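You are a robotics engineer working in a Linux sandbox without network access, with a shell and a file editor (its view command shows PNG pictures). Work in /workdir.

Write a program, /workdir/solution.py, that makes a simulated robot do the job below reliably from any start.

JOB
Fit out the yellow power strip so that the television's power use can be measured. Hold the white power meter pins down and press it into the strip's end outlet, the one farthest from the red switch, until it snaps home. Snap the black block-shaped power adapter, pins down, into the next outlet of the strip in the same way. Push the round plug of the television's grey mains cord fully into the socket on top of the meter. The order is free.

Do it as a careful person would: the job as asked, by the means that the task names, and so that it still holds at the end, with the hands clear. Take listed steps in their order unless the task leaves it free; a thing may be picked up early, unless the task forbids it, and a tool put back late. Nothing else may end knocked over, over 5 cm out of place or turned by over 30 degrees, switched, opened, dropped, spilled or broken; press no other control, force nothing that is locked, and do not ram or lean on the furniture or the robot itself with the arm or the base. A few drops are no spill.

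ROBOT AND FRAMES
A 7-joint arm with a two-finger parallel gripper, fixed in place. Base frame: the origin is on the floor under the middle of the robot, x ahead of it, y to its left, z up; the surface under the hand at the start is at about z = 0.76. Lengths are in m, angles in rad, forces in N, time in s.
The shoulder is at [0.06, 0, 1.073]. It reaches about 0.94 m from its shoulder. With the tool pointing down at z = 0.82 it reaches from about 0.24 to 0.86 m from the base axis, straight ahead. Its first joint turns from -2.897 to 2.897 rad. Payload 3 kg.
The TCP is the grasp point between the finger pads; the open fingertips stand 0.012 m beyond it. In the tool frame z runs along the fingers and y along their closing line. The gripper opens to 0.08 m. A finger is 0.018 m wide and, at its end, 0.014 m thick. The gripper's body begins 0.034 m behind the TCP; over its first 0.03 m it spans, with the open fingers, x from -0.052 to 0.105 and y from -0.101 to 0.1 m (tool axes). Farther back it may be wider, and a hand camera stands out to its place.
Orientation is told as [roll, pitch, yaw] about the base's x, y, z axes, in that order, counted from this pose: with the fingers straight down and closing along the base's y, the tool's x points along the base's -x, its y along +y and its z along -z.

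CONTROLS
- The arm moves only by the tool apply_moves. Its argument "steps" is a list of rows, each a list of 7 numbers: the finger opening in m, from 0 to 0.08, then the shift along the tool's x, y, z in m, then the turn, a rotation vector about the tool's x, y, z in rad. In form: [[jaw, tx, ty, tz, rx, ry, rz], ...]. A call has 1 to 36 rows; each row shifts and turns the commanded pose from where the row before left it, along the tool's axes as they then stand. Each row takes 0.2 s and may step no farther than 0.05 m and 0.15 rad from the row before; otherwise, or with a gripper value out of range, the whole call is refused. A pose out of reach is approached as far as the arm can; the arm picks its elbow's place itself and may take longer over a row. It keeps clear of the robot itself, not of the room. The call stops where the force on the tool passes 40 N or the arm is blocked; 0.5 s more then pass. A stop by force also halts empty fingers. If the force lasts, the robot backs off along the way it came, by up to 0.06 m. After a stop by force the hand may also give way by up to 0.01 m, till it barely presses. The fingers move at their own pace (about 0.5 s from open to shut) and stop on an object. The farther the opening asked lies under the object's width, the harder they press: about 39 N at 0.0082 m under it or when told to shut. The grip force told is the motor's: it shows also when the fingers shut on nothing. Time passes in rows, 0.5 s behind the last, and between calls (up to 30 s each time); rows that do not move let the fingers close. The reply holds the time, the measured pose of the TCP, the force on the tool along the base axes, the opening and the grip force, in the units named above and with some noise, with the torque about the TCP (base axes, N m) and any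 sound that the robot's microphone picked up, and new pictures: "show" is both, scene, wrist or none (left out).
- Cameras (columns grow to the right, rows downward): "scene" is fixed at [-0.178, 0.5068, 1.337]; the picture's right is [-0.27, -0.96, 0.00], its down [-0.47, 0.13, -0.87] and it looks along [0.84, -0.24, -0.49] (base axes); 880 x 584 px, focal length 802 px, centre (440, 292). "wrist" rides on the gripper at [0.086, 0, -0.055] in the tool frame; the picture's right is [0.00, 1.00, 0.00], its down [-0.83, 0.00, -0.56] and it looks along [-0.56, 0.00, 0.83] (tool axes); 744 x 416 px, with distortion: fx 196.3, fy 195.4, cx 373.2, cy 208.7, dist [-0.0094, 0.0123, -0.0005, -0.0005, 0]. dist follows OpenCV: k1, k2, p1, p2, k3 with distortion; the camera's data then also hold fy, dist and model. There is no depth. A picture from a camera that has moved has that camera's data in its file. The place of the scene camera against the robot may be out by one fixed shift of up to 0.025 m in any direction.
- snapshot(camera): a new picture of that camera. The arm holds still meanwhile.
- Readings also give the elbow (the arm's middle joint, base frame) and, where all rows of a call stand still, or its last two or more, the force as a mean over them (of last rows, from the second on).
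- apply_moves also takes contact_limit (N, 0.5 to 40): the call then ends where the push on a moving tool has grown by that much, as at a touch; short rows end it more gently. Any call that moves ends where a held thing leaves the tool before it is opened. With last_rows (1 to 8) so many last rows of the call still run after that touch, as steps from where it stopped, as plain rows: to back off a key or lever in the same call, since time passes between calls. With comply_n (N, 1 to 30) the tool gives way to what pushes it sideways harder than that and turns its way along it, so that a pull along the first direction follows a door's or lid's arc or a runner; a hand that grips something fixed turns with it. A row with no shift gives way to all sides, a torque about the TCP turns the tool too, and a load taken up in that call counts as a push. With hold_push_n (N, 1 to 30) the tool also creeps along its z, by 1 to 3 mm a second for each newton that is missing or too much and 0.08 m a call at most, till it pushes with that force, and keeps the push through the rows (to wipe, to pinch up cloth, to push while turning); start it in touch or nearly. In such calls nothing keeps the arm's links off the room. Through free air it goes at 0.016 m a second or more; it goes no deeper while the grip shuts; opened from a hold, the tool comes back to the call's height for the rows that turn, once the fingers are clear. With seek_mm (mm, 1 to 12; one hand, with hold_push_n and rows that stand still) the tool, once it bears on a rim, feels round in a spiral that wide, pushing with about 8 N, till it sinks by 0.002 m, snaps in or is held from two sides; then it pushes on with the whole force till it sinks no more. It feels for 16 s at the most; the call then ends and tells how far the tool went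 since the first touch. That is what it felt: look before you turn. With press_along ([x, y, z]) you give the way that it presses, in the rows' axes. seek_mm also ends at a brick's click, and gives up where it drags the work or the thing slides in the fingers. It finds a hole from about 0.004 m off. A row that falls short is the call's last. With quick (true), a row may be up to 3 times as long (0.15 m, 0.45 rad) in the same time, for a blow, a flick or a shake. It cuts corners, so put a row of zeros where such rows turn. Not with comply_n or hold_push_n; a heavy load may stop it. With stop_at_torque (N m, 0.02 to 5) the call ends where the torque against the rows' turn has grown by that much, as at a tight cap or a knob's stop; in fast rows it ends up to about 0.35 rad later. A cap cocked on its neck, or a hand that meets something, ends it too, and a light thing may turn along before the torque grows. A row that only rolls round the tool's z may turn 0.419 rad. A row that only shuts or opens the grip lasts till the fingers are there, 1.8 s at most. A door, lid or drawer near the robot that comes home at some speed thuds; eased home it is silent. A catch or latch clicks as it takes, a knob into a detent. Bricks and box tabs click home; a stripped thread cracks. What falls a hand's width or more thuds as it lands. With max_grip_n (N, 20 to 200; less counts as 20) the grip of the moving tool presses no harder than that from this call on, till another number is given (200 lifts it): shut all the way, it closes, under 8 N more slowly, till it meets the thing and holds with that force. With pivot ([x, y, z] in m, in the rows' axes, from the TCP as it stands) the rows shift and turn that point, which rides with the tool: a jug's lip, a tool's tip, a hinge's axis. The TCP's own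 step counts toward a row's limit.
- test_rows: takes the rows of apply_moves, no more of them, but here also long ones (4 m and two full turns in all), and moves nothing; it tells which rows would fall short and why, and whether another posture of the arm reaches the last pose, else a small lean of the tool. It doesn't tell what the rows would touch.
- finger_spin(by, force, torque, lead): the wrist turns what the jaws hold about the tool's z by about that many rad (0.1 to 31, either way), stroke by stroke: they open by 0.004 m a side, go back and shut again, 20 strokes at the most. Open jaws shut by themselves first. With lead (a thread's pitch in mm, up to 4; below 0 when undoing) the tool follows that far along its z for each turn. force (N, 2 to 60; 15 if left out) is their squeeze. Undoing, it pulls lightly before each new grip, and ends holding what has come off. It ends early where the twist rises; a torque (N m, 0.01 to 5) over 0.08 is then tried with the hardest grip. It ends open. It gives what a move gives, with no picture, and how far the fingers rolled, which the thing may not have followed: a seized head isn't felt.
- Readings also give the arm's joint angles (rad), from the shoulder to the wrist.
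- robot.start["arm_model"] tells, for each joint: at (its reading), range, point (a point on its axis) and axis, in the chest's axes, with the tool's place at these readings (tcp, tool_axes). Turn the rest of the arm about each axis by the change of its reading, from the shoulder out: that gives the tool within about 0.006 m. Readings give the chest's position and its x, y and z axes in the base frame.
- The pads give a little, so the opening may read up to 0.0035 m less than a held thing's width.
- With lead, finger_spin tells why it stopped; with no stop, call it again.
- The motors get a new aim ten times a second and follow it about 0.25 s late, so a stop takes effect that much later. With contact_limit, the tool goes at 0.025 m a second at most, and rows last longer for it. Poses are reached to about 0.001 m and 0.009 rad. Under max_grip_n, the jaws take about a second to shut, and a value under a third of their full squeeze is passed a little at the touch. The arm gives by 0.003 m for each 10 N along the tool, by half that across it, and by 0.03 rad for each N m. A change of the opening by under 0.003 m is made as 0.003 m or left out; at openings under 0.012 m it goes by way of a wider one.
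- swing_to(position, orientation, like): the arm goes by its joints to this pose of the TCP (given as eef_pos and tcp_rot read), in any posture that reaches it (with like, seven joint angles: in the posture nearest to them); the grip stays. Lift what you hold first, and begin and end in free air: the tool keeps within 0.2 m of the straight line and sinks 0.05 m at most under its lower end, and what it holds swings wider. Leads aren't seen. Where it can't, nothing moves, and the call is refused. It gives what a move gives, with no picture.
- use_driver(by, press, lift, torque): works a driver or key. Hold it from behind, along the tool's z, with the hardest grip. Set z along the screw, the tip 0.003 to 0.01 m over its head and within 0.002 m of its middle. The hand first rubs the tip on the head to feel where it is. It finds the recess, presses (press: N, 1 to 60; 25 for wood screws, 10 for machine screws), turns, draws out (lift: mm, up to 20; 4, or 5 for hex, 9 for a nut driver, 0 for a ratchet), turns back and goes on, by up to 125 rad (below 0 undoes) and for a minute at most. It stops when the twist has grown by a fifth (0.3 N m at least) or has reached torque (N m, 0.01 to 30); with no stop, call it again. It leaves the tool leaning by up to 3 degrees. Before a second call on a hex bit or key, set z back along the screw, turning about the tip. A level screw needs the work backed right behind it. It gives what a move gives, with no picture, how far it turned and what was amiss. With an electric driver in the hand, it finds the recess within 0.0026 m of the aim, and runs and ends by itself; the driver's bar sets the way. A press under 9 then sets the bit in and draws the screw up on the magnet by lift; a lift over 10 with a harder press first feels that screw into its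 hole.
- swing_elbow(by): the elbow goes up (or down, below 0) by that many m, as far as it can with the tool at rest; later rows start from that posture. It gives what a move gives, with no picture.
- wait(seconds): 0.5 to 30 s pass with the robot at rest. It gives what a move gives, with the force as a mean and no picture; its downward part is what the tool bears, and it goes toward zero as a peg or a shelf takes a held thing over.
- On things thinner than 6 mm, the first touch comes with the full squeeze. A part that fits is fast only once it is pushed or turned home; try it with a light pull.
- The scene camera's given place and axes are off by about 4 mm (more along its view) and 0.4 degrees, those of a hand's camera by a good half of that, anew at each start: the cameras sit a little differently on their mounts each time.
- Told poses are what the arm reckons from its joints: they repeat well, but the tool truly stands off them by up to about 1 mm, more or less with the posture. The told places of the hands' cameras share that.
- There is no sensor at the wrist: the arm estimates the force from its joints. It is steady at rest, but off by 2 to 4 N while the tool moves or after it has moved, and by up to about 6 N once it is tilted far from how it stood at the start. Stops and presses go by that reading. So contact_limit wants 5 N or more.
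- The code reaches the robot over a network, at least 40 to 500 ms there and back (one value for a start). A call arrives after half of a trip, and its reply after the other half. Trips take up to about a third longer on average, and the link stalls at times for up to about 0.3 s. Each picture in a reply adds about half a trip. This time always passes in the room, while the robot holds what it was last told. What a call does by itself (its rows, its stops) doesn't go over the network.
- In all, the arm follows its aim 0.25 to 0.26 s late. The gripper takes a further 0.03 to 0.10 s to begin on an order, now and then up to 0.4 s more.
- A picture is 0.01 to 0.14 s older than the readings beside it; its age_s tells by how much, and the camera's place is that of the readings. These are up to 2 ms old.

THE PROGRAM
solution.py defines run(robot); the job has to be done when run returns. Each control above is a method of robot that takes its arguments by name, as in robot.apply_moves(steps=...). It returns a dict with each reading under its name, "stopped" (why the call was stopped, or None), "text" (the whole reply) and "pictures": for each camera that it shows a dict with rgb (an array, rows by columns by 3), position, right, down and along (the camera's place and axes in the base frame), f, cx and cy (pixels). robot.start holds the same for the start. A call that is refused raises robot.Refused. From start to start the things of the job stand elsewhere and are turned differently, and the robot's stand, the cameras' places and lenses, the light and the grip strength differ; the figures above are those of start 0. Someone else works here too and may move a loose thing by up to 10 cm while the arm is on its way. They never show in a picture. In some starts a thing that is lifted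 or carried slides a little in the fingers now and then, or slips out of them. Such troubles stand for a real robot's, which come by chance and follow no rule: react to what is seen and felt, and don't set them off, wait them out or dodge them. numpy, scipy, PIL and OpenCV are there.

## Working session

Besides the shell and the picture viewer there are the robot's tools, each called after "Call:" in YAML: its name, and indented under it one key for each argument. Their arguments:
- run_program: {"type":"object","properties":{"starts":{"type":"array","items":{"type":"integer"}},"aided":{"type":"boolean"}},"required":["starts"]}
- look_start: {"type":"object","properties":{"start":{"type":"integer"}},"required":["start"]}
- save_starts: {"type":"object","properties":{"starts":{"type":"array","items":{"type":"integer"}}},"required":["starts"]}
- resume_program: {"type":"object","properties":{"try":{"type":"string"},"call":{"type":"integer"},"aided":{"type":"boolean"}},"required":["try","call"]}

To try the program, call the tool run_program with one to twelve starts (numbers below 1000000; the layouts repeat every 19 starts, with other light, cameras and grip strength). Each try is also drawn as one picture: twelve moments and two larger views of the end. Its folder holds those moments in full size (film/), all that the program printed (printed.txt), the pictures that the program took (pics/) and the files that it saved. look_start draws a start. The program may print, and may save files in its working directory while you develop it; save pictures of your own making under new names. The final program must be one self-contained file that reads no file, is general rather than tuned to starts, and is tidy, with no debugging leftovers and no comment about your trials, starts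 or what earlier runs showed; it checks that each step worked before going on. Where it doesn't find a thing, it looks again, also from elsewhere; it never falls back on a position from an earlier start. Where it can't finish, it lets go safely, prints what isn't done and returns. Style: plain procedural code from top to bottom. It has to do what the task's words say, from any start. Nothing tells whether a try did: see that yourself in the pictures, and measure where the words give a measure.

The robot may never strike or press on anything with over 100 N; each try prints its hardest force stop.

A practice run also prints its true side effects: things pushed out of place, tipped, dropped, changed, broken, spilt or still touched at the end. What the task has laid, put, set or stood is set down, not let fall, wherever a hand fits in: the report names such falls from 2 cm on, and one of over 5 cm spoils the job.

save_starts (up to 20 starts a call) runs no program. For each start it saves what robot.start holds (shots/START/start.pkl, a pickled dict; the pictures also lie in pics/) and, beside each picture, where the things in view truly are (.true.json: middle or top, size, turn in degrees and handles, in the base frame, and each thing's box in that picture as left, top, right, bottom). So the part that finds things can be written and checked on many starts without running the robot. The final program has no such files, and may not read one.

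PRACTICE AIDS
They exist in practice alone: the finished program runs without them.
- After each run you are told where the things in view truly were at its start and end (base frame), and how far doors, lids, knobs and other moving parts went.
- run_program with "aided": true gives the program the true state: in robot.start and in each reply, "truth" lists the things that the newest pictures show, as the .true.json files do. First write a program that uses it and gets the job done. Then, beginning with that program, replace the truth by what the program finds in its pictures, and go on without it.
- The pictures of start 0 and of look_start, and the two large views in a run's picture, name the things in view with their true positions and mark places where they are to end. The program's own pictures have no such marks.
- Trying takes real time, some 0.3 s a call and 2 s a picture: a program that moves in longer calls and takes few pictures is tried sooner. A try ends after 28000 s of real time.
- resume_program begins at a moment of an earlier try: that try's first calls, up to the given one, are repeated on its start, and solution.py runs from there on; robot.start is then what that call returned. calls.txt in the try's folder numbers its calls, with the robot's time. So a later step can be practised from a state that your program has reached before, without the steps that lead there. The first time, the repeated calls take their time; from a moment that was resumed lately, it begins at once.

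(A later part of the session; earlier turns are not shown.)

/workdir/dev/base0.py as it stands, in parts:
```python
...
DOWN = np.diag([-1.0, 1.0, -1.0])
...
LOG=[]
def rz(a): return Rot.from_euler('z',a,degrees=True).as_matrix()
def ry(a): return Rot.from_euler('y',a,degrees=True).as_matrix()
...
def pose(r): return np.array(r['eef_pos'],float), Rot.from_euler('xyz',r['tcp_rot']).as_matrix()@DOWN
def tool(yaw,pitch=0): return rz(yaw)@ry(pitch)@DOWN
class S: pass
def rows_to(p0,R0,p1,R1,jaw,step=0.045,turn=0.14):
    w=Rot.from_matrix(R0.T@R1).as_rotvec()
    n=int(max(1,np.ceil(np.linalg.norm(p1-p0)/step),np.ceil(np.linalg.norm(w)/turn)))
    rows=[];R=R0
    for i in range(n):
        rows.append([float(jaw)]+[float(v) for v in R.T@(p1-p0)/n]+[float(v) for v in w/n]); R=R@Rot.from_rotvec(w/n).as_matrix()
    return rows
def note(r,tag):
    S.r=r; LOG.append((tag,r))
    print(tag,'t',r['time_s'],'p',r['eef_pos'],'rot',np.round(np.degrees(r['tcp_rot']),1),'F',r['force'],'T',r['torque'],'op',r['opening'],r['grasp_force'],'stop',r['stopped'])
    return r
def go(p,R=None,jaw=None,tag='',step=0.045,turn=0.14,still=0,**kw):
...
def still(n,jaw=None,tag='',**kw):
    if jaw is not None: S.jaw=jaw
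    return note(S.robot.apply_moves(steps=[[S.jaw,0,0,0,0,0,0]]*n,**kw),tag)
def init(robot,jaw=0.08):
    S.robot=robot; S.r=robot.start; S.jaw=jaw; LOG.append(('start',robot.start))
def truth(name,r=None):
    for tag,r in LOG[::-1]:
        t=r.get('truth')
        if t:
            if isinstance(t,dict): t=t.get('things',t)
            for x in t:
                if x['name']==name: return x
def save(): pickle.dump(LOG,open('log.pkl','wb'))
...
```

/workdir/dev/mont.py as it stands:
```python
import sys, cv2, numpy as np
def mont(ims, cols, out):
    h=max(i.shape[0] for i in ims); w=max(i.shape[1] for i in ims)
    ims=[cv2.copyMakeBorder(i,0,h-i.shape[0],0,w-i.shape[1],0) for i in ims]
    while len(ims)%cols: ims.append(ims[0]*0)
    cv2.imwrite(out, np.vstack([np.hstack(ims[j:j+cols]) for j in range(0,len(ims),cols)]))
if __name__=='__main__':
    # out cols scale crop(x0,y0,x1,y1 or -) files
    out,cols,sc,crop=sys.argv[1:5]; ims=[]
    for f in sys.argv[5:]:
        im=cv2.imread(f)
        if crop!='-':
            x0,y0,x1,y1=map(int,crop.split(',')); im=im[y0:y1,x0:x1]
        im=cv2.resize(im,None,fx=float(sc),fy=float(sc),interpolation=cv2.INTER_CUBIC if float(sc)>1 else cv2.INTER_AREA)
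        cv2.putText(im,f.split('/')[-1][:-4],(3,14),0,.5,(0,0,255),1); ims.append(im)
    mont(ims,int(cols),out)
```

```bash
cd /workdir/dev; cat > e5.py <<'EOF'
def run(robot):
    init(robot,0.08)
    pl=np.array([0.629,0.297,0.776])
    go([0.55,0.28,1.0],tool(0),tag='via')
    for yaw in (60,20):
      for th,d in ((0,0.06),(30,0.05)):
        R=rz(yaw)@ry(-th)@DOWN
        h=rz(yaw)[:,0]
        go(pl+[0,0,0.16]+h*0.0,R,tag='hi',show='wrist' if th==0 else 'none',still=2)
    R=tool(40)
    go(pl+[0,0,0.16],R,tag='hi')
    for yaw in (40,100):
        R=rz(yaw)@ry(-30)@DOWN; h=rz(yaw)[:,0]
        go(pl+[0,0,0.16]-h*0.0,R,tag='hi')
        go(pl+[0,0,0.10]-h*0.02,R,tag='mid',show='wrist',still=2)
    R=tool(130)
    go(pl+[0,0,0.16],R,tag='hi')
    go(pl+[0,0,0.11],R,jaw=0.04,tag='over',show='both',still=2)
    go(pl+[0,0,0.06],R,tag='down1',show='both',still=2)
    go(pl+[0,0,0.042],R,tag='down2',show='both',still=2)
    still(4,jaw=0.0,tag='grip',show='both')
    go(pl+[0,0,0.09],R,tag='lift',show='both',still=2)
    print(truth('television plug'))
    save()
EOF
cat base0.py e5.py > ../solution.py
```

```text
(no output)
```

Call:
run_program:
  starts: [2]
  aided: true

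```text
start 2: the program ran to its end; ended at 29 s after 16 calls; force stops 0; side effects: tv plug is still touched; picture: runs/007_start2/film.png
truly, at the start (base frame, m): second board outlet middle [0.564, 0.57, 0.794], turned -33.0 degrees; right board outlet middle [0.671, 0.5, 0.794], turned -33.0 degrees; television plug middle [0.629, 0.297, 0.793], turned -51.0 degrees; meter outlet middle [0.498, 0.336, 0.82], turned -52.0 degrees; meter reset key middle [0.487, 0.381, 0.81], slid to -0.0 (shut 0.0, open 0.001); meter mode key middle [0.473, 0.4, 0.804], slid to -0.0 (shut 0.0, open 0.001); power meter middle [0.48, 0.359, 0.782], turned -52.0 degrees; power adapter middle [0.45, 0.506, 0.791], turned -45.0 degrees; power board switch middle [0.418, 0.664, 0.796], turned to 12.0 degrees (shut -12.0, open 12.0); power board middle [0.549, 0.579, 0.777], turned -33.0 degrees
truly, at the end (base frame, m): second board outlet middle [0.564, 0.57, 0.794], turned -33.0 degrees; right board outlet middle [0.671, 0.5, 0.794], turned -33.0 degrees; television plug middle [0.63, 0.296, 0.841], turned -51.0 degrees; meter outlet middle [0.498, 0.336, 0.82], turned -52.0 degrees; meter reset key middle [0.487, 0.381, 0.81], slid to -0.0 (shut 0.0, open 0.001); power meter middle [0.48, 0.359, 0.782], turned -52.0 degrees; meter mode key middle [0.473, 0.4, 0.804], slid to -0.0 (shut 0.0, open 0.001); power adapter middle [0.45, 0.506, 0.791], turned -45.0 degrees; power board middle [0.549, 0.579, 0.777], turned -33.0 degrees; phono plug middle [0.92, 0.312, 0.765], turned 164.0 degrees; gamepad plug middle [0.826, 0.521, 0.791], turned -91.0 degrees; console reset button middle [0.932, 0.402, 0.831], slid to -0.0 (shut 0.0, open 0.003); console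 power switch middle [0.933, 0.434, 0.832], slid to 0.012 (shut 0.0, open 0.012); television mains cord middle [0.954, 0.198, 0.79]; gamepad cord middle [0.843, 0.595, 0.767]; sixteen-bit game console middle [0.962, 0.474, 0.794], turned -91.0 degrees
truly, parts that move: meter reset key slides from 0 (shut) to 1 (open) mm: -0 at the start, -0 to -0 on the way, -0 at the end; meter mode key slides from 0 (shut) to 1 (open) mm: -0 at the start, -0 to -0 on the way, -0 at the end; power board switch turns from -12 (shut) to 12 (open) degrees: 12 at the start, 12 to 12 on the way, 12 at the end; console reset button slides from 0 (shut) to 3 (open) mm: -0 at the start, -0 to -0 on the way, -0 at the end; console power switch slides from 0 (shut) to 12 (open) mm: 12 at the start, 12 to 12 on the way, 12 at the end
094, 0.073, 0.094]
hi t 13.3 p [0.6294, 0.296, 0.9363] rot [ 0.2  0.  40. ] F [0.9, 0.1, -0.5] T [0.15, 0.22, -0.12] op 0.0799 0.1 stop None
     err mm [ 0.4 -1.   0.3] deg 0.17 q [0.616, 0.433, -0.152, 1.838, 0.086, 0.878, -0.274]
hi t 14.8 p [0.6292, 0.2977, 0.9357] rot [ -0.3 -30.1  39.9] F [-0.7, -0.1, 0.2] T [0.01, 0.15, 0.07] op 0.0799 0.0 stop None
     err mm [ 0.2  0.7 -0.3] deg 0.33 q [0.412, 0.335, 0.115, 2.194, 0.475, 0.108, -0.644]
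mid t 16.2 p [0.6137, 0.2843, 0.8764] rot [  0.2 -30.   39.7] F [-0.5, -1.0, 0.6] T [0.04, -0.04, 0.01] op 0.0799 0.1 stop None
     err mm [0.0209 0.1558 0.4   ] deg 0.26 q [0.237, 0.443, 0.309, 2.238, 0.569, -0.042, -0.785]
hi t 18.4 p [0.628, 0.2977, 0.9356] rot [  0.1 -29.9 100.5] F [1.9, 0.0, 0.1] T [-0.01, 0.12, 0.24] op 0.0799 0.1 stop None
     err mm [-1.   0.7 -0.4] deg 0.57 q [-0.182, 0.489, 0.62, 1.937, 0.361, 0.731, -1.651]
mid t 19.7 p [0.6335, 0.2771, 0.8762] rot [  0.  -30.   99.9] F [0.3, -0.4, 1.9] T [-0.04, -0.14, 0.25] op 0.0799 0.1 stop None
     err mm [ 1.027  -0.2038  0.2   ] deg 0.14 q [-0.187, 0.593, 0.59, 1.953, 0.346, 0.632, -1.712]
hi t 21.5 p [0.6289, 0.2964, 0.9355] rot [  0.    0.  129.8] F [1.8, -0.9, -1.4] T [0.16, 0.47, -0.13] op 0.0799 0.1 stop None
     err mm [-0.1 -0.6 -0.5] deg 0.23 q [0.11, 0.463, 0.408, 1.836, -0.229, 0.89, -1.641]
over t 22.9 p [0.6281, 0.2974, 0.8863] rot [  0.1   0.  129.9] F [-0.4, -0.2, -1.5] T [0.12, 0.16, -0.03] op 0.0399 0.1 stop None
     err mm [-0.9  0.4  0.3] deg 0.16 q [0.131, 0.543, 0.382, 1.852, -0.272, 0.801, -1.613]
down1 t 24.3 p [0.6299, 0.2973, 0.8357] rot [ -0.1   0.  130.4] F [1.5, -0.4, -1.0] T [-0.09, 0.25, -0.07] op 0.0399 0.1 stop None
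     err mm [ 0.9  0.3 -0.3] deg 0.42 q [0.152, 0.637, 0.351, 1.843, -0.318, 0.716, -1.593]
down2 t 25.5 p [0.6282, 0.297, 0.8186] rot [ -0.1   0.  129.9] F [-0.8, -1.1, -0.6] T [0.01, 0.25, -0.03] op 0.0399 0.2 stop None
     err mm [-0.8  0.   0.6] deg 0.16 q [0.161, 0.667, 0.339, 1.843, -0.332, 0.686, -1.576]
grip t 27.1 p [0.6283, 0.2971, 0.8182] rot [ -0.1   0.  129.9] F [0.2, -0.1, 0.7] T [-0.1, 0.33, -0.05] op 0.0106 32.5 stop None
lift t 28.6 p [0.6292, 0.2964, 0.866] rot [  0.    0.  129.9] F [-1.5, 1.1, -0.2] T [-0.15, 0.19, -0.09] op 0.0106 32.1 stop None
     err mm [ 0.2 -0.6  0. ] deg 0.11 q [0.134, 0.579, 0.374, 1.852, -0.293, 0.764, -1.602]
{'name': 'television plug', 'centre': [0.63, 0.296, 0.841], 'size': [0.037, 0.037, 0.066], 'yaw': -51.0, 'tilt': 0, 'foot_top_z': [0.808, 0.874]}
```

```bash
cd /workdir; P=runs/007_start2/pics; ls $P/*.png | xargs -n1 basename | tr '\n' ' '; python3 dev/mont.py v/a.jpg 3 1.5 190,110,560,400 $(ls $P/*_wrist.png | tail -9); python3 dev/mont.py v/b.jpg 4 2 290,170,500,400 $(ls $P/*_scene.png | tail -4)
```

```text
000_scene.png 000_wrist.png 002_wrist.png 005_wrist.png 010_wrist.png 013_wrist.png 015_scene.png 015_wrist.png 016_scene.png 016_wrist.png 017_scene.png 017_wrist.png 018_scene.png 018_wrist.png 019_scene.png 019_wrist.png 
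```

View /workdir/v/a.jpg

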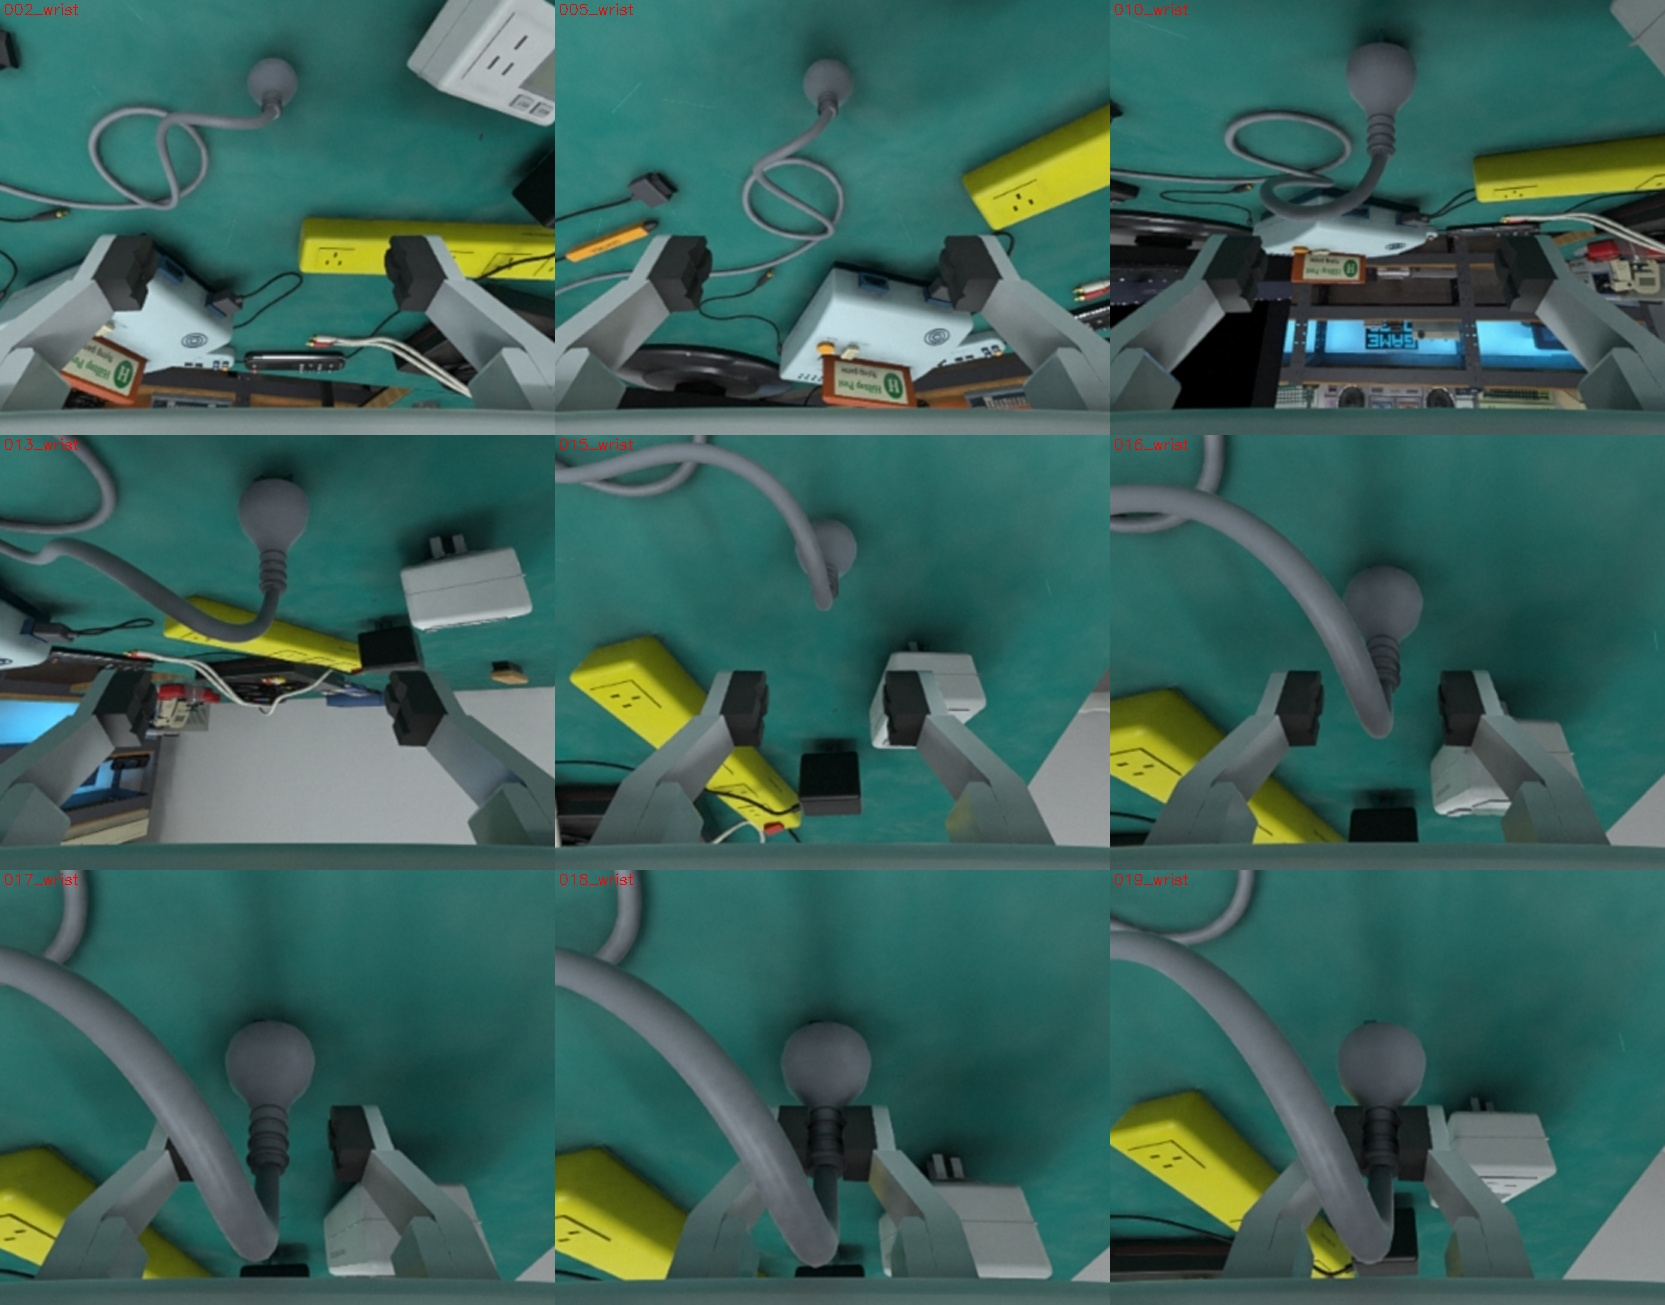

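View /workdir/v/b.jpg

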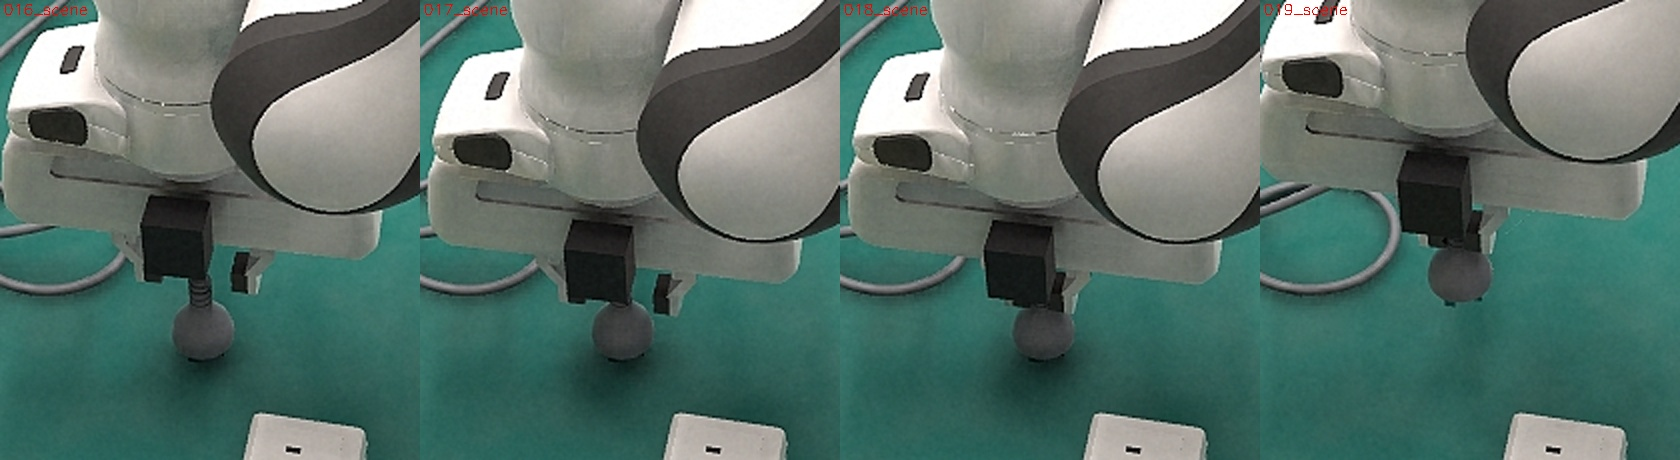

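```bash
cd /workdir/dev; cat > e6.py <<'EOF'
def quiet(p,R,n=2,**kw):
    for i in range(n):
        p0,R0=pose(S.r)
        S.r=S.robot.apply_moves(steps=rows_to(p0,R0,np.array(p),R,S.jaw),**kw)
    return S.r
def run(robot):
    init(robot,0.0)
    o=np.array([0.6705,0.5,0.853]); F=rz(-33)
    go([0.65,0.4,0.89],tool(140),tag='via')
    go(o+[0,0,0.02],tool(148),tag='over',show='both',still=2)
    print(truth('television plug'))
    def peck(dx,dy,da):
        t=o+F@[dx*1e-3,dy*1e-3,0.004]; R=tool(148+da)
        quiet(t,R); p0,R0=pose(S.r)
        S.r=robot.apply_moves(steps=[[0,0,0,0.002,0,0,0]]*6,contact_limit=6)
        p1,_=pose(S.r); 
        print('peck',dx,dy,da,'at',F.T@(p0-o)*1000,'yaw %.1f'%(np.degrees(S.r['tcp_rot'][2])-148),'->',F.T@(p1-o)*1000,S.r['force'],S.r.get('heard'),bool(S.r['stopped']))
        quiet([p1[0],p1[1],o[2]+0.004],R,1)
    for dx in (-3,-2,-1,0,1,2,3): peck(dx,0,0)
    for dy in (-3,-2,-1,1,2,3): peck(0,dy,0)
    for da in (-12,-8,-4,4,8,12): peck(0,0,da)
    go(o+[0,0,0.02],tool(148),tag='over',show='both',still=2)
    print(truth('television plug'))
    save()
EOF
cat base0.py e6.py > ../solution.py
```

```text
(no output)
```

Call:
resume_program:
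  try: "007_start2"
  call: 16
  aided: true

```text
start 2: the program ran to its end; ended at 107 s after 79 calls; force stops 0; side effects: tv plug is still touched; picture: runs/008_start2/film.png
truly, at the start (base frame, m): second board outlet middle [0.564, 0.57, 0.794], turned -33.0 degrees; right board outlet middle [0.671, 0.5, 0.794], turned -33.0 degrees; television plug middle [0.629, 0.297, 0.793], turned -51.0 degrees; meter outlet middle [0.498, 0.336, 0.82], turned -52.0 degrees; meter reset key middle [0.487, 0.381, 0.81], slid to -0.0 (shut 0.0, open 0.001); meter mode key middle [0.473, 0.4, 0.804], slid to -0.0 (shut 0.0, open 0.001); power meter middle [0.48, 0.359, 0.782], turned -52.0 degrees; power adapter middle [0.45, 0.506, 0.791], turned -45.0 degrees; power board switch middle [0.418, 0.664, 0.796], turned to 12.0 degrees (shut -12.0, open 12.0); power board middle [0.549, 0.579, 0.777], turned -33.0 degrees
truly, at the end (base frame, m): second board outlet middle [0.564, 0.57, 0.794], turned -33.0 degrees; right board outlet middle [0.671, 0.5, 0.794], turned -33.0 degrees; television plug middle [0.671, 0.5, 0.848], turned -34.0 degrees; meter outlet middle [0.498, 0.336, 0.82], turned -52.0 degrees; power board middle [0.549, 0.579, 0.777], turned -33.0 degrees; gamepad plug middle [0.826, 0.521, 0.791], turned -91.0 degrees; gamepad cord middle [0.843, 0.595, 0.767]; meter reset key middle [0.487, 0.381, 0.81], slid to -0.0 (shut 0.0, open 0.001); meter mode key middle [0.473, 0.4, 0.804], slid to -0.0 (shut 0.0, open 0.001); power adapter middle [0.45, 0.506, 0.791], turned -45.0 degrees; power meter middle [0.48, 0.359, 0.782], turned -52.0 degrees; adapter cord middle [0.847, 0.692, 0.771]; phono plug middle [0.789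, 0.736, 0.765], turned -37.0 degrees; phono plug middle [0.802, 0.75, 0.765], turned -27.0 degrees; sixteen-bit game console middle [0.962, 0.474, 0.794], turned -91.0 degrees; game cartridge middle [0.972, 0.474, 0.828], turned -91.0 degrees
truly, parts that move: meter reset key slides from 0 (shut) to 1 (open) mm: -0 at the start, -0 to -0 on the way, -0 at the end; meter mode key slides from 0 (shut) to 1 (open) mm: -0 at the start, -0 to -0 on the way, -0 at the end; power board switch turns from -12 (shut) to 12 (open) degrees: 12 at the start, 12 to 12 on the way, 12 at the end; console reset button slides from 0 (shut) to 3 (open) mm: -0 at the start, -0 to -0 on the way, -0 at the end; console power switch slides from 0 (shut) to 12 (open) mm: 12 at the start, 12 to 12 on the way, 12 at the end
382, 1.201, -1.766]
{'name': 'television plug', 'centre': [0.671, 0.5, 0.849], 'size': [0.037, 0.037, 0.066], 'yaw': -32.0, 'tilt': 0, 'foot_top_z': [0.816, 0.882]}
peck -3 0 0 at [-3.1064  0.0097  3.3   ] yaw 0.1 -> [-3.1903 -0.0448  0.7   ] [0.0, -0.7, 0.3] None True
peck -2 0 0 at [-2.1131 -0.4183  3.7   ] yaw -0.0 -> [-1.9998 -0.2255  0.5   ] [0.4, 0.1, 0.5] None True
peck -1 0 0 at [-0.7755  0.0926  4.7   ] yaw -0.1 -> [-0.7712  0.4531 -4.6   ] [0.6, 0.2, -0.1] None True
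peck 0 0 0 at [ 0.2767 -0.0588  3.5   ] yaw -0.4 -> [ 0.4695 -0.1721  0.7   ] [-0.6, -1.4, 0.4] None True
peck 1 0 0 at [1.5009 0.2593 3.9   ] yaw -0.0 -> [1.5848 0.3138 0.8   ] [0.0, -0.4, 1.5] None True
peck 2 0 0 at [ 2.4943 -0.1687  4.4   ] yaw -0.1 -> [ 2.2678 -0.5543  0.7   ] [0.4, -0.8, 1.7] None True
peck 3 0 0 at [3.1946 0.4053 3.9   ] yaw 0.1 -> [ 3.077 -0.148  0.7  ] [-2.0, -0.6, 1.9] None True
peck 0 -3 0 at [ 0.682  -3.2534  4.2   ] yaw -0.0 -> [ 0.9423 -2.369   0.7   ] [0.6, 0.5, 1.5] None True
peck 0 -2 0 at [-0.3321 -2.2427  3.6   ] yaw -0.1 -> [-0.3321 -2.2427  0.6   ] [1.6, -0.6, 0.0] None True
peck 0 -1 0 at [-0.0675 -0.9977  4.9   ] yaw 0.2 -> [ 0.3769 -0.9476  0.6   ] [-0.2, -0.7, 1.5] None True
peck 0 1 0 at [0.1764 0.83   3.9   ] yaw -0.4 -> [-0.0414  1.1655 -4.1   ] [0.8, -0.5, -0.8] None True
peck 0 2 0 at [0.3572 2.0205 3.8   ] yaw -0.0 -> [-0.2299  1.6393  0.9   ] [-0.5, 0.4, 2.2] None True
peck 0 3 0 at [0.0598 2.662  5.    ] yaw 0.4 -> [0.6131 2.5444 0.8   ] [0.5, -0.2, 2.2] None True
peck 0 0 -12 at [0.0926 0.7755 3.5   ] yaw -12.3 -> [0.3147 0.8006 0.9   ] [-0.4, -0.1, -0.4] None True
peck 0 0 -8 at [-0.0882 -0.415   4.    ] yaw -7.9 -> [-0.2429  0.5577  0.9   ] [-0.4, -0.7, 0.7] None True
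peck 0 0 -4 at [-0.5827 -0.0207  3.6   ] yaw -3.7 -> [-0.4738 -0.1885  0.7   ] [2.2, -0.8, 0.8] None True
peck 0 0 4 at [-0.696  -0.2135  4.2   ] yaw 4.1 -> [-0.3061 -0.0795  0.8   ] [0.2, 1.6, -0.7] None True
peck 0 0 8 at [-0.3649 -0.3562  4.2   ] yaw 7.9 -> [-0.5032 -0.3268  0.9   ] [-1.0, 1.5, -0.6] None True
peck 0 0 12 at [0.4237 0.6328 4.9   ] yaw 12.0 -> [0.1721 0.4695 0.9   ] [0.4, -1.2, 0.6] None True
over t 106.6 p [0.6704, 0.5002, 0.873] rot [  0.2  -0.1 148.3] F [-0.4, 0.0, -1.1] T [-0.12, 0.02, 0.16] op 0.0106 32.7 stop None
     err mm [-0.1  0.2  0. ] deg 0.35 q [0.49, 1.1, 0.387, 0.901, -0.368, 1.201, -1.775]
{'name': 'television plug', 'centre': [0.671, 0.5, 0.848], 'size': [0.037, 0.037, 0.066], 'yaw': -34.0, 'tilt': 1, 'foot_top_z': [0.814, 0.881]}
```

```bash
cd /workdir/dev; cat > e7.py <<'EOF'
def quiet(p,R,n=2,**kw):
    for i in range(n):
        p0,R0=pose(S.r)
        S.r=S.robot.apply_moves(steps=rows_to(p0,R0,np.array(p),R,S.jaw),**kw)
    return S.r
def tp():
    S.r2=S.robot.snapshot(camera='wrist'); LOG.append(('snap',S.r2)); t=truth('television plug'); print('   plug',t['centre'],t['yaw'],t['tilt'],t['foot_top_z'])
def run(robot):
    init(robot,0.0)
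    o=np.array([0.6705,0.5,0.853]); F=rz(-33)
    go([0.65,0.4,0.89],tool(140),tag='via')
    go(o+[0,0,0.02],tool(148),tag='over',still=2)
    def peck(dx,dy,da):
        t=o+F@[dx*1e-3,dy*1e-3,0.004]; R=tool(148+da)
        quiet(t,R); p0,R0=pose(S.r)
        S.r=robot.apply_moves(steps=[[0,0,0,0.002,0,0,0]]*6,contact_limit=6)
        t0=S.r['time_s']
        S.r=robot.apply_moves(steps=[[0,0,0,0.0,0,0,0]]*3,hold_push_n=8,seek_mm=4)
        p1,_=pose(S.r); 
        print('peck',dx,dy,da,'at',F.T@(p0-o)*1000,'yaw %.1f'%(np.degrees(S.r['tcp_rot'][2])-148),'->',F.T@(p1-o)*1000,S.r['force'],S.r.get('heard'),S.r['stopped'][17:70],'%.1f'%(S.r['time_s']-t0))
        tp()
        quiet([p1[0],p1[1],o[2]+0.006],R,2)
    for a in ((1,-1,0),(-1,-1.5,0),(2,2,0),(-3,1,0),(0,-1,4),(0,-1,-4),(0,-1,8),(0,-1,-8),(0,-1,12)): peck(*a)
    go(o+[0,0,0.02],tool(148),tag='over',show='both',still=2)
    save()
EOF
cat base0.py e7.py > ../solution.py
```

```text
(no output)
```

Call:
resume_program:
  try: "007_start2"
  call: 16
  aided: true

```text
start 2: the program crashed; ended at 60 s after 13 calls; force stops 0; side effects: tv plug is still touched; picture: runs/009_start2/film.png
truly, at the start (base frame, m): second board outlet middle [0.564, 0.57, 0.794], turned -33.0 degrees; right board outlet middle [0.671, 0.5, 0.794], turned -33.0 degrees; television plug middle [0.629, 0.297, 0.793], turned -51.0 degrees; meter outlet middle [0.498, 0.336, 0.82], turned -52.0 degrees; meter reset key middle [0.487, 0.381, 0.81], slid to -0.0 (shut 0.0, open 0.001); meter mode key middle [0.473, 0.4, 0.804], slid to -0.0 (shut 0.0, open 0.001); power meter middle [0.48, 0.359, 0.782], turned -52.0 degrees; power adapter middle [0.45, 0.506, 0.791], turned -45.0 degrees; power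 board switch middle [0.418, 0.664, 0.796], turned to 12.0 degrees (shut -12.0, open 12.0); power board middle [0.549, 0.579, 0.777], turned -33.0 degrees
truly, at the end (base frame, m): second board outlet middle [0.562, 0.568, 0.794], turned -34.0 degrees; right board outlet middle [0.669, 0.498, 0.794], turned -34.0 degrees; television plug middle [0.668, 0.496, 0.814], turned -33.0 degrees; meter outlet middle [0.498, 0.336, 0.82], turned -52.0 degrees; power board middle [0.548, 0.578, 0.777], turned -34.0 degrees; gamepad plug middle [0.826, 0.521, 0.791], turned -91.0 degrees; meter reset key middle [0.487, 0.381, 0.81], slid to -0.0 (shut 0.0, open 0.001); gamepad cord middle [0.843, 0.595, 0.767]; meter mode key middle [0.473, 0.4, 0.804], slid to -0.0 (shut 0.0, open 0.001); power adapter middle [0.45, 0.506, 0.791], turned -45.0 degrees; power meter middle [0.48, 0.359, 0.782], turned -52.0 degrees; adapter cord middle [0.847, 0.692, 0.771]; phono plug middle [0.789, 0.736, 0.765], turned -37.0 degrees; phono plug middle [0.802, 0.75, 0.765], turned -26.0 degrees; sixteen-bit game console middle [0.962, 0.474, 0.794], turned -91.0 degrees; power board switch middle [0.418, 0.664, 0.796], turned to 12.0 degrees (shut -12.0, open 12.0)
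truly, parts that move: meter reset key slides from 0 (shut) to 1 (open) mm: -0 at the start, -0 to -0 on the way, -0 at the end; meter mode key slides from 0 (shut) to 1 (open) mm: -0 at the start, -0 to -0 on the way, -0 at the end; power board switch turns from -12 (shut) to 12 (open) degrees: 12 at the start, 12 to 12 on the way, 12 at the end; console reset button slides from 0 (shut) to 3 (open) mm: -0 at the start, -0 to -0 on the way, -0 at the end; console power switch slides from 0 (shut) to 12 (open) mm: 12 at the start, 12 to 12 on the way, 12 at the end
via t 29.8 p [0.6491, 0.4002, 0.8902] rot [  0.2   0.1 140.2] F [0.7, -2.6, -0.9] T [0.21, 0.19, -0.16] op 0.0106 31.8 stop None
     err mm [-0.9  0.2  0.2] deg 0.31 q [0.276, 0.75, 0.41, 1.496, -0.339, 0.967, -1.667]
over t 31.4 p [0.6716, 0.5002, 0.8728] rot [ -0.2  -0.1 147.9] F [1.3, -2.2, 0.3] T [0.24, 0.16, 0.04] op 0.0106 31.9 stop None
     err mm [ 1.1  0.2 -0.2] deg 0.24 q [0.483, 1.101, 0.4, 0.902, -0.379, 1.196, -1.765]
peck 1 -1 0 at [ 1.0184 -0.6502  3.9   ] yaw -0.0 -> [ 0.9977 -0.0675 -6.5   ] [0.3, -1.2, 1.8] None  it sank and bears again, or is held from two sides;  4.0
   plug [0.672, 0.499, 0.819] -33.0 2 [0.785, 0.852]
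Traceback (most recent call last):
  File "solution.py", line 75, in run
    for a in ((1,-1,0),(-1,-1.5,0),(2,2,0),(-3,1,0),(0,-1,4),(0,-1,-4),(0,-1,8),(0,-1,-8),(0,-1,12)): peck(*a)
                                                                                                      ~~~~^^^^
  File "solution.py", line 72, in peck
    print('peck',dx,dy,da,'at',F.T@(p0-o)*1000,'yaw %.1f'%(np.degrees(S.r['tcp_rot'][2])-148),'->',F.T@(p1-o)*1000,S.r['force'],S.r.get('heard'),S.r['stopped'][17:70],'%.1f'%(S.r['time_s']-t0))
                                                                                                                                                 ~~~~~~~~~~~~~~^^^^^^^
TypeError: 'NoneType' object is not subscriptable
```

```bash
cd /workdir; cut -c1-220 $(ls -d runs/* | tail -1)/printed.txt
```

```text
via t 29.8 p [0.6491, 0.4002, 0.8902] rot [  0.2   0.1 140.2] F [0.7, -2.6, -0.9] T [0.21, 0.19, -0.16] op 0.0106 31.8 stop None
     err mm [-0.9  0.2  0.2] deg 0.31 q [0.276, 0.75, 0.41, 1.496, -0.339, 0.967, -1.667]
over t 31.4 p [0.6716, 0.5002, 0.8728] rot [ -0.2  -0.1 147.9] F [1.3, -2.2, 0.3] T [0.24, 0.16, 0.04] op 0.0106 31.9 stop None
     err mm [ 1.1  0.2 -0.2] deg 0.24 q [0.483, 1.101, 0.4, 0.902, -0.379, 1.196, -1.765]
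peck 1 -1 0 at [ 1.0184 -0.6502  3.9   ] yaw -0.0 -> [ 0.9977 -0.0675 -6.5   ] [0.3, -1.2, 1.8] None  it sank and bears again, or is held from two sides;  4.0
   plug [0.672, 0.499, 0.819] -33.0 2 [0.785, 0.852]
Traceback (most recent call last):
  File "solution.py", line 75, in run
    for a in ((1,-1,0),(-1,-1.5,0),(2,2,0),(-3,1,0),(0,-1,4),(0,-1,-4),(0,-1,8),(0,-1,-8),(0,-1,12)): peck(*a)
                                                                                                      ~~~~^^^^
  File "solution.py", line 72, in peck
    print('peck',dx,dy,da,'at',F.T@(p0-o)*1000,'yaw %.1f'%(np.degrees(S.r['tcp_rot'][2])-148),'->',F.T@(p1-o)*1000,S.r['force'],S.r.get('heard'),S.r['stopped'][17:70],'%.1f'%(S.r['time_s']-t0))
                                                                                                                                                 ~~~~~~~~~~~~~~^^^^^^^
TypeError: 'NoneType' object is not subscriptable
```

```bash
cd /workdir/dev; cat > e7.py <<'EOF'
def quiet(p,R,n=2,**kw):
    for i in range(n):
        p0,R0=pose(S.r)
        S.r=S.robot.apply_moves(steps=rows_to(p0,R0,np.array(p),R,S.jaw),**kw)
    return S.r
def tp():
    S.r2=S.robot.snapshot(camera='wrist'); LOG.append(('snap',S.r2)); t=truth('television plug'); print('   plug',t['centre'],t['yaw'],t['tilt'],t['foot_top_z'],'tcp',S.r['eef_pos'],S.r['force'],truth('right board outlet')['centre'])
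def run(robot):
    init(robot,0.0)
    o=np.array([0.6705,0.5,0.853]); F=rz(-33)
    go([0.65,0.4,0.89],tool(140),tag='via')
    go(o+[0,0,0.02],tool(148),tag='over',still=2)
    def peck(dx,dy,da):
        t=o+F@[dx*1e-3,dy*1e-3,0.004]; R=tool(148+da)
        quiet(t,R); p0,R0=pose(S.r)
        S.r=robot.apply_moves(steps=[[0,0,0,0.002,0,0,0]]*6,contact_limit=6)
        t0=S.r['time_s']
        S.r=robot.apply_moves(steps=[[0,0,0,0.0,0,0,0]]*3,hold_push_n=4,seek_mm=4)
        p1,_=pose(S.r); 
        print('peck',dx,dy,da,'at',F.T@(p0-o)*1000,'yaw %.1f'%(np.degrees(S.r['tcp_rot'][2])-148),'->',F.T@(p1-o)*1000,S.r['force'],S.r.get('heard'),str(S.r['stopped'])[17:70],'%.1f'%(S.r['time_s']-t0))
        if not S.r['stopped']: print(S.r['text'][-300:])
        tp()
        quiet([p1[0],p1[1],o[2]+0.015],R,2)
        tp()
    for a in ((-1,-1.5,0),(2,2,0),(-3,1,0),(0,-1,4),(0,-1,-4),(0,-1,8),(0,-1,-8),(0,-1,12)): peck(*a)
    go(o+[0,0,0.02],tool(148),tag='over',show='both',still=2)
    save()
EOF
cat base0.py e7.py > ../solution.py
```

```text
(no output)
```

Call:
resume_program:
  try: "007_start2"
  call: 16
  aided: true

```text
start 2: the program ran to its end; ended at 210 s after 67 calls; force stops 0; side effects: tv plug is still touched; picture: runs/010_start2/film.png
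truly, at the start (base frame, m): second board outlet middle [0.564, 0.57, 0.794], turned -33.0 degrees; right board outlet middle [0.671, 0.5, 0.794], turned -33.0 degrees; television plug middle [0.629, 0.297, 0.793], turned -51.0 degrees; meter outlet middle [0.498, 0.336, 0.82], turned -52.0 degrees; meter reset key middle [0.487, 0.381, 0.81], slid to -0.0 (shut 0.0, open 0.001); meter mode key middle [0.473, 0.4, 0.804], slid to -0.0 (shut 0.0, open 0.001); power meter middle [0.48, 0.359, 0.782], turned -52.0 degrees; power adapter middle [0.45, 0.506, 0.791], turned -45.0 degrees; power board switch middle [0.418, 0.664, 0.796], turned to 12.0 degrees (shut -12.0, open 12.0); power board middle [0.549, 0.579, 0.777], turned -33.0 degrees
truly, at the end (base frame, m): second board outlet middle [0.564, 0.573, 0.804], turned -35.0 degrees; right board outlet middle [0.669, 0.5, 0.811], turned -35.0 degrees; television plug middle [0.669, 0.5, 0.837], turned -37.0 degrees; meter outlet middle [0.498, 0.336, 0.82], turned -52.0 degrees; power board middle [0.551, 0.582, 0.786], turned -35.0 degrees; gamepad plug middle [0.826, 0.521, 0.791], turned -91.0 degrees; gamepad cord middle [0.843, 0.595, 0.767]; meter reset key middle [0.487, 0.381, 0.81], slid to -0.0 (shut 0.0, open 0.001); meter mode key middle [0.473, 0.4, 0.804], slid to -0.0 (shut 0.0, open 0.001); power adapter middle [0.45, 0.506, 0.791], turned -45.0 degrees; power meter middle [0.48, 0.359, 0.782], turned -52.0 degrees; adapter cord middle [0.847, 0.692, 0.772]; phono plug middle [0.789, 0.736, 0.765], turned -37.0 degrees; phono plug middle [0.802, 0.75, 0.765], turned -26.0 degrees; sixteen-bit game console middle [0.962, 0.474, 0.794], turned -91.0 degrees; game cartridge middle [0.972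, 0.474, 0.828], turned -91.0 degrees
truly, parts that move: meter reset key slides from 0 (shut) to 1 (open) mm: -0 at the start, -0 to -0 on the way, -0 at the end; meter mode key slides from 0 (shut) to 1 (open) mm: -0 at the start, -0 to -0 on the way, -0 at the end; power board switch turns from -12 (shut) to 12 (open) degrees: 12 at the start, 12 to 12 on the way, 12 at the end; console reset button slides from 0 (shut) to 3 (open) mm: -0 at the start, -0 to -0 on the way, -0 at the end; console power switch slides from 0 (shut) to 12 (open) mm: 12 at the start, 12 to 12 on the way, 12 at the end
 [-0.0001, -0.0001, 1.073]
chest axes: [[1.0, 0.0, 0.0], [0.0, 1.0, 0.0], [0.0, 0.0, 1.0]]
   plug [0.67, 0.498, 0.819] -36.0 1 [0.786, 0.852] tcp [0.6712, 0.4967, 0.8519] [1.1, -1.4, 2.3] [0.669, 0.497, 0.794]
   plug [0.67, 0.497, 0.835] -36.0 0 [0.802, 0.868] tcp [0.6716, 0.4963, 0.8686] [-0.6, -0.3, -2.3] [0.67, 0.497, 0.81]
peck 0 -1 8 at [-0.0381 -0.8594  3.7   ] yaw 7.5 -> [ 0.2299 -1.6393 -0.1   ] [2.5, -2.1, 2.2] None  17.1
84, 0.927, -0.382, 1.159, -1.89]
elbow: [0.3258, 0.1761, 1.144]
joints allow a turn about the tool's z of: [4.189, -1.745]
the tool went since the first touch: [-0.0006, -0.0007, -0.0002]
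chest position: [-0.0001, -0.0002, 1.073]
chest axes: [[1.0, 0.0, 0.0], [0.0, 1.0, 0.0001], [0.0, -0.0001, 1.0]]
   plug [0.669, 0.499, 0.819] -36.0 1 [0.786, 0.852] tcp [0.6698, 0.4985, 0.8529] [2.5, -2.1, 2.2] [0.669, 0.498, 0.794]
   plug [0.669, 0.499, 0.834] -36.0 1 [0.8, 0.867] tcp [0.6704, 0.4982, 0.8676] [-0.7, -0.4, -3.6] [0.669, 0.498, 0.808]
peck 0 -1 -8 at [ 0.4564 -1.2537  4.    ] yaw -8.6 -> [ 2.5859 -1.7786  0.5   ] [-1.9, 3.2, 1.2] None  17.2
7, 0.918, -0.335, 1.159, -1.634]
elbow: [0.3249, 0.1769, 1.1432]
joints allow a turn about the tool's z of: [4.014, -2.094]
the tool went since the first touch: [0.0013, -0.0013, -0.0005]
chest position: [-0.0002, -0.0001, 1.073]
chest axes: [[1.0, 0.0, 0.0001], [0.0, 1.0, 0.0], [-0.0001, 0.0, 1.0]]
   plug [0.67, 0.499, 0.819] -35.0 1 [0.786, 0.852] tcp [0.6717, 0.4971, 0.8535] [-1.9, 3.2, 1.2] [0.669, 0.498, 0.794]
   plug [0.67, 0.498, 0.834] -35.0 1 [0.8, 0.867] tcp [0.6716, 0.4969, 0.8687] [-0.6, -2.4, -3.9] [0.669, 0.498, 0.808]
peck 0 -1 12 at [ 0.402  -1.1698  3.6   ] yaw 12.5 -> [ 0.6907 -2.5324  1.9   ] [0.5, 0.3, -0.5] None  17.2
 1.114, 0.391, 0.925, -0.387, 1.166, -1.979]
elbow: [0.326, 0.175, 1.1441]
joints allow a turn about the tool's z of: [4.363, -1.745]
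the tool went since the first touch: [-0.0007, -0.0009, 0.0]
chest position: [-0.0001, -0.0001, 1.073]
chest axes: [[1.0, 0.0, 0.0], [0.0, 1.0, 0.0], [0.0, 0.0, 1.0]]
   plug [0.668, 0.498, 0.819] -35.0 0 [0.786, 0.852] tcp [0.6697, 0.4975, 0.8549] [0.5, 0.3, -0.5] [0.668, 0.497, 0.794]
   plug [0.668, 0.497, 0.833] -36.0 0 [0.8, 0.866] tcp [0.6695, 0.4971, 0.869] [-0.5, 0.8, -3.3] [0.668, 0.497, 0.808]
over t 209.6 p [0.6704, 0.4999, 0.8728] rot [ -0.1   0.2 148. ] F [1.2, -2.3, -3.6] T [0.02, 0.17, -0.03] op 0.0096 32.4 stop None
     err mm [-0.1 -0.1 -0.2] deg 0.21 q [0.497, 1.087, 0.365, 0.92, -0.353, 1.183, -1.772]
```

```bash
cd /workdir; cut -c1-220 $(ls -d runs/* | tail -1)/printed.txt | head -30
```

```text
via t 29.8 p [0.6492, 0.4003, 0.8896] rot [  0.2   0.1 140.2] F [1.0, -2.5, -1.1] T [0.19, 0.22, -0.13] op 0.0106 31.8 stop None
     err mm [-0.8  0.3 -0.4] deg 0.31 q [0.276, 0.752, 0.41, 1.496, -0.339, 0.967, -1.667]
over t 31.4 p [0.6717, 0.5002, 0.8734] rot [ -0.3   0.1 148.1] F [0.8, -1.5, 0.0] T [0.12, 0.14, 0.01] op 0.0106 31.9 stop None
     err mm [1.2 0.2 0.4] deg 0.33 q [0.483, 1.098, 0.398, 0.909, -0.382, 1.19, -1.766]
peck -1 -1.5 0 at [-0.9399 -2.0412  4.1   ] yaw 4.3 -> [ 4.467  -4.4917 -7.7   ] [0.3, 0.8, 2.9] None  17.1
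939, -0.389, 1.145, -1.843]
elbow: [0.329, 0.1709, 1.1409]
joints allow a turn about the tool's z of: [4.189, -1.92]
the tool went since the first touch: [0.0027, -0.0059, -0.0086]
chest position: [-0.0002, -0.0002, 1.073]
chest axes: [[1.0, 0.0, 0.0001], [0.0, 1.0, 0.0001], [-0.0001, -0.0001, 1.0]]
   plug [0.671, 0.495, 0.819] -34.0 5 [0.784, 0.854] tcp [0.6718, 0.4938, 0.8453] [0.3, 0.8, 2.9] [0.669, 0.496, 0.794]
   plug [0.671, 0.494, 0.841] -35.0 2 [0.808, 0.875] tcp [0.6717, 0.4939, 0.8679] [-1.5, 0.8, -3.9] [0.67, 0.494, 0.816]
peck 2 2 0 at [1.5901 3.0597 4.2   ] yaw -4.2 -> [ 5.4734 -3.8382 -8.2   ] [1.2, 4.6, 2.9] None  17.0
.114, 0.377, 0.951, -0.365, 1.124, -1.7]
elbow: [0.3279, 0.1721, 1.144]
joints allow a turn about the tool's z of: [4.014, -2.094]
the tool went since the first touch: [0.0001, -0.0077, -0.0016]
chest position: [-0.0001, -0.0001, 1.073]
chest axes: [[1.0, 0.0, 0.0], [0.0, 1.0, 0.0], [0.0, 0.0, 1.0]]
   plug [0.673, 0.495, 0.818] -34.0 5 [0.783, 0.853] tcp [0.673, 0.4938, 0.8448] [1.2, 4.6, 2.9] [0.671, 0.497, 0.794]
   plug [0.674, 0.493, 0.84] -34.0 1 [0.807, 0.874] tcp [0.6735, 0.493, 0.8679] [0.4, -0.6, -4.0] [0.673, 0.493, 0.816]
peck -3 1 0 at [-3.0095  1.1457  4.3   ] yaw -1.0 -> [-1.966   0.2733 -6.7   ] [-1.5, 0.6, 4.3] None  16.8
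.379, 0.909, -0.37, 1.154, -1.749]
elbow: [0.326, 0.1781, 1.1381]
joints allow a turn about the tool's z of: [4.014, -1.92]
the tool went since the first touch: [0.0007, -0.0015, -0.0001]
chest position: [-0.0002, -0.0001, 1.073]
chest axes: [[1.0, 0.0, 0.0001], [0.0, 1.0, 0.0], [-0.0001, 0.0, 1.0]]
   plug [0.669, 0.501, 0.819] -35.0 1 [0.785, 0.852] tcp [0.669, 0.5013, 0.8463] [-1.5, 0.6, 4.3] [0.668, 0.501, 0.794]
```

```bash
cd /workdir/dev; cat > e8.py <<'EOF'
def tp():
    t=truth('television plug'); print('   plug',t['centre'],t['yaw'],t['tilt'],t['foot_top_z'])
def run(robot):
    init(robot,0.0)
    c=np.array([0.60,0.27,0.818]); Y=110
    go(c+[0,0,0.03],tool(Y),tag='via')
    go(c+[0,0,0.004],tool(Y),tag='low')
    note(robot.apply_moves(steps=[[0,0,0,0.002,0,0,0]]*6,contact_limit=6),'touch')
    note(robot.apply_moves(steps=[[0,0,0,0,0,0,0]]*4,hold_push_n=12),'press')
    def tilt(a0,a1):
        p,R=pose(S.r)
        n=int(abs(a1-a0)/2.5)
        w=R.T@(rz(Y)[:,1]*np.radians(-(a1-a0))/n)
        r=robot.apply_moves(steps=[[0,0,0,0,*map(float,w)]]*n,hold_push_n=12,press_along=[float(v) for v in R.T@[0,0,-1]],pivot=[0,0,0.003],show='both')
        note(r,'tilt%d'%a1); tp()
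    tilt(0,15); tilt(15,30); tilt(30,42)
    p,R=pose(S.r)
    go(p+[0,0,0.04],R,tag='lift',show='both',still=2); tp()
    go(p+[0,0,0.004],R,tag='down')
    p,R=pose(S.r)
    note(robot.apply_moves(steps=[[0,*map(float,R.T@[0,0,-0.002]),0,0,0]]*8,contact_limit=6),'touch')
    tilt(42,20); tilt(20,0)
    p,R=pose(S.r)
    go(p+[0,0,0.04],R,tag='lift',show='both',still=2); tp()
    save()
EOF
cat base0.py e8.py > ../solution.py
```

```text
(no output)
```

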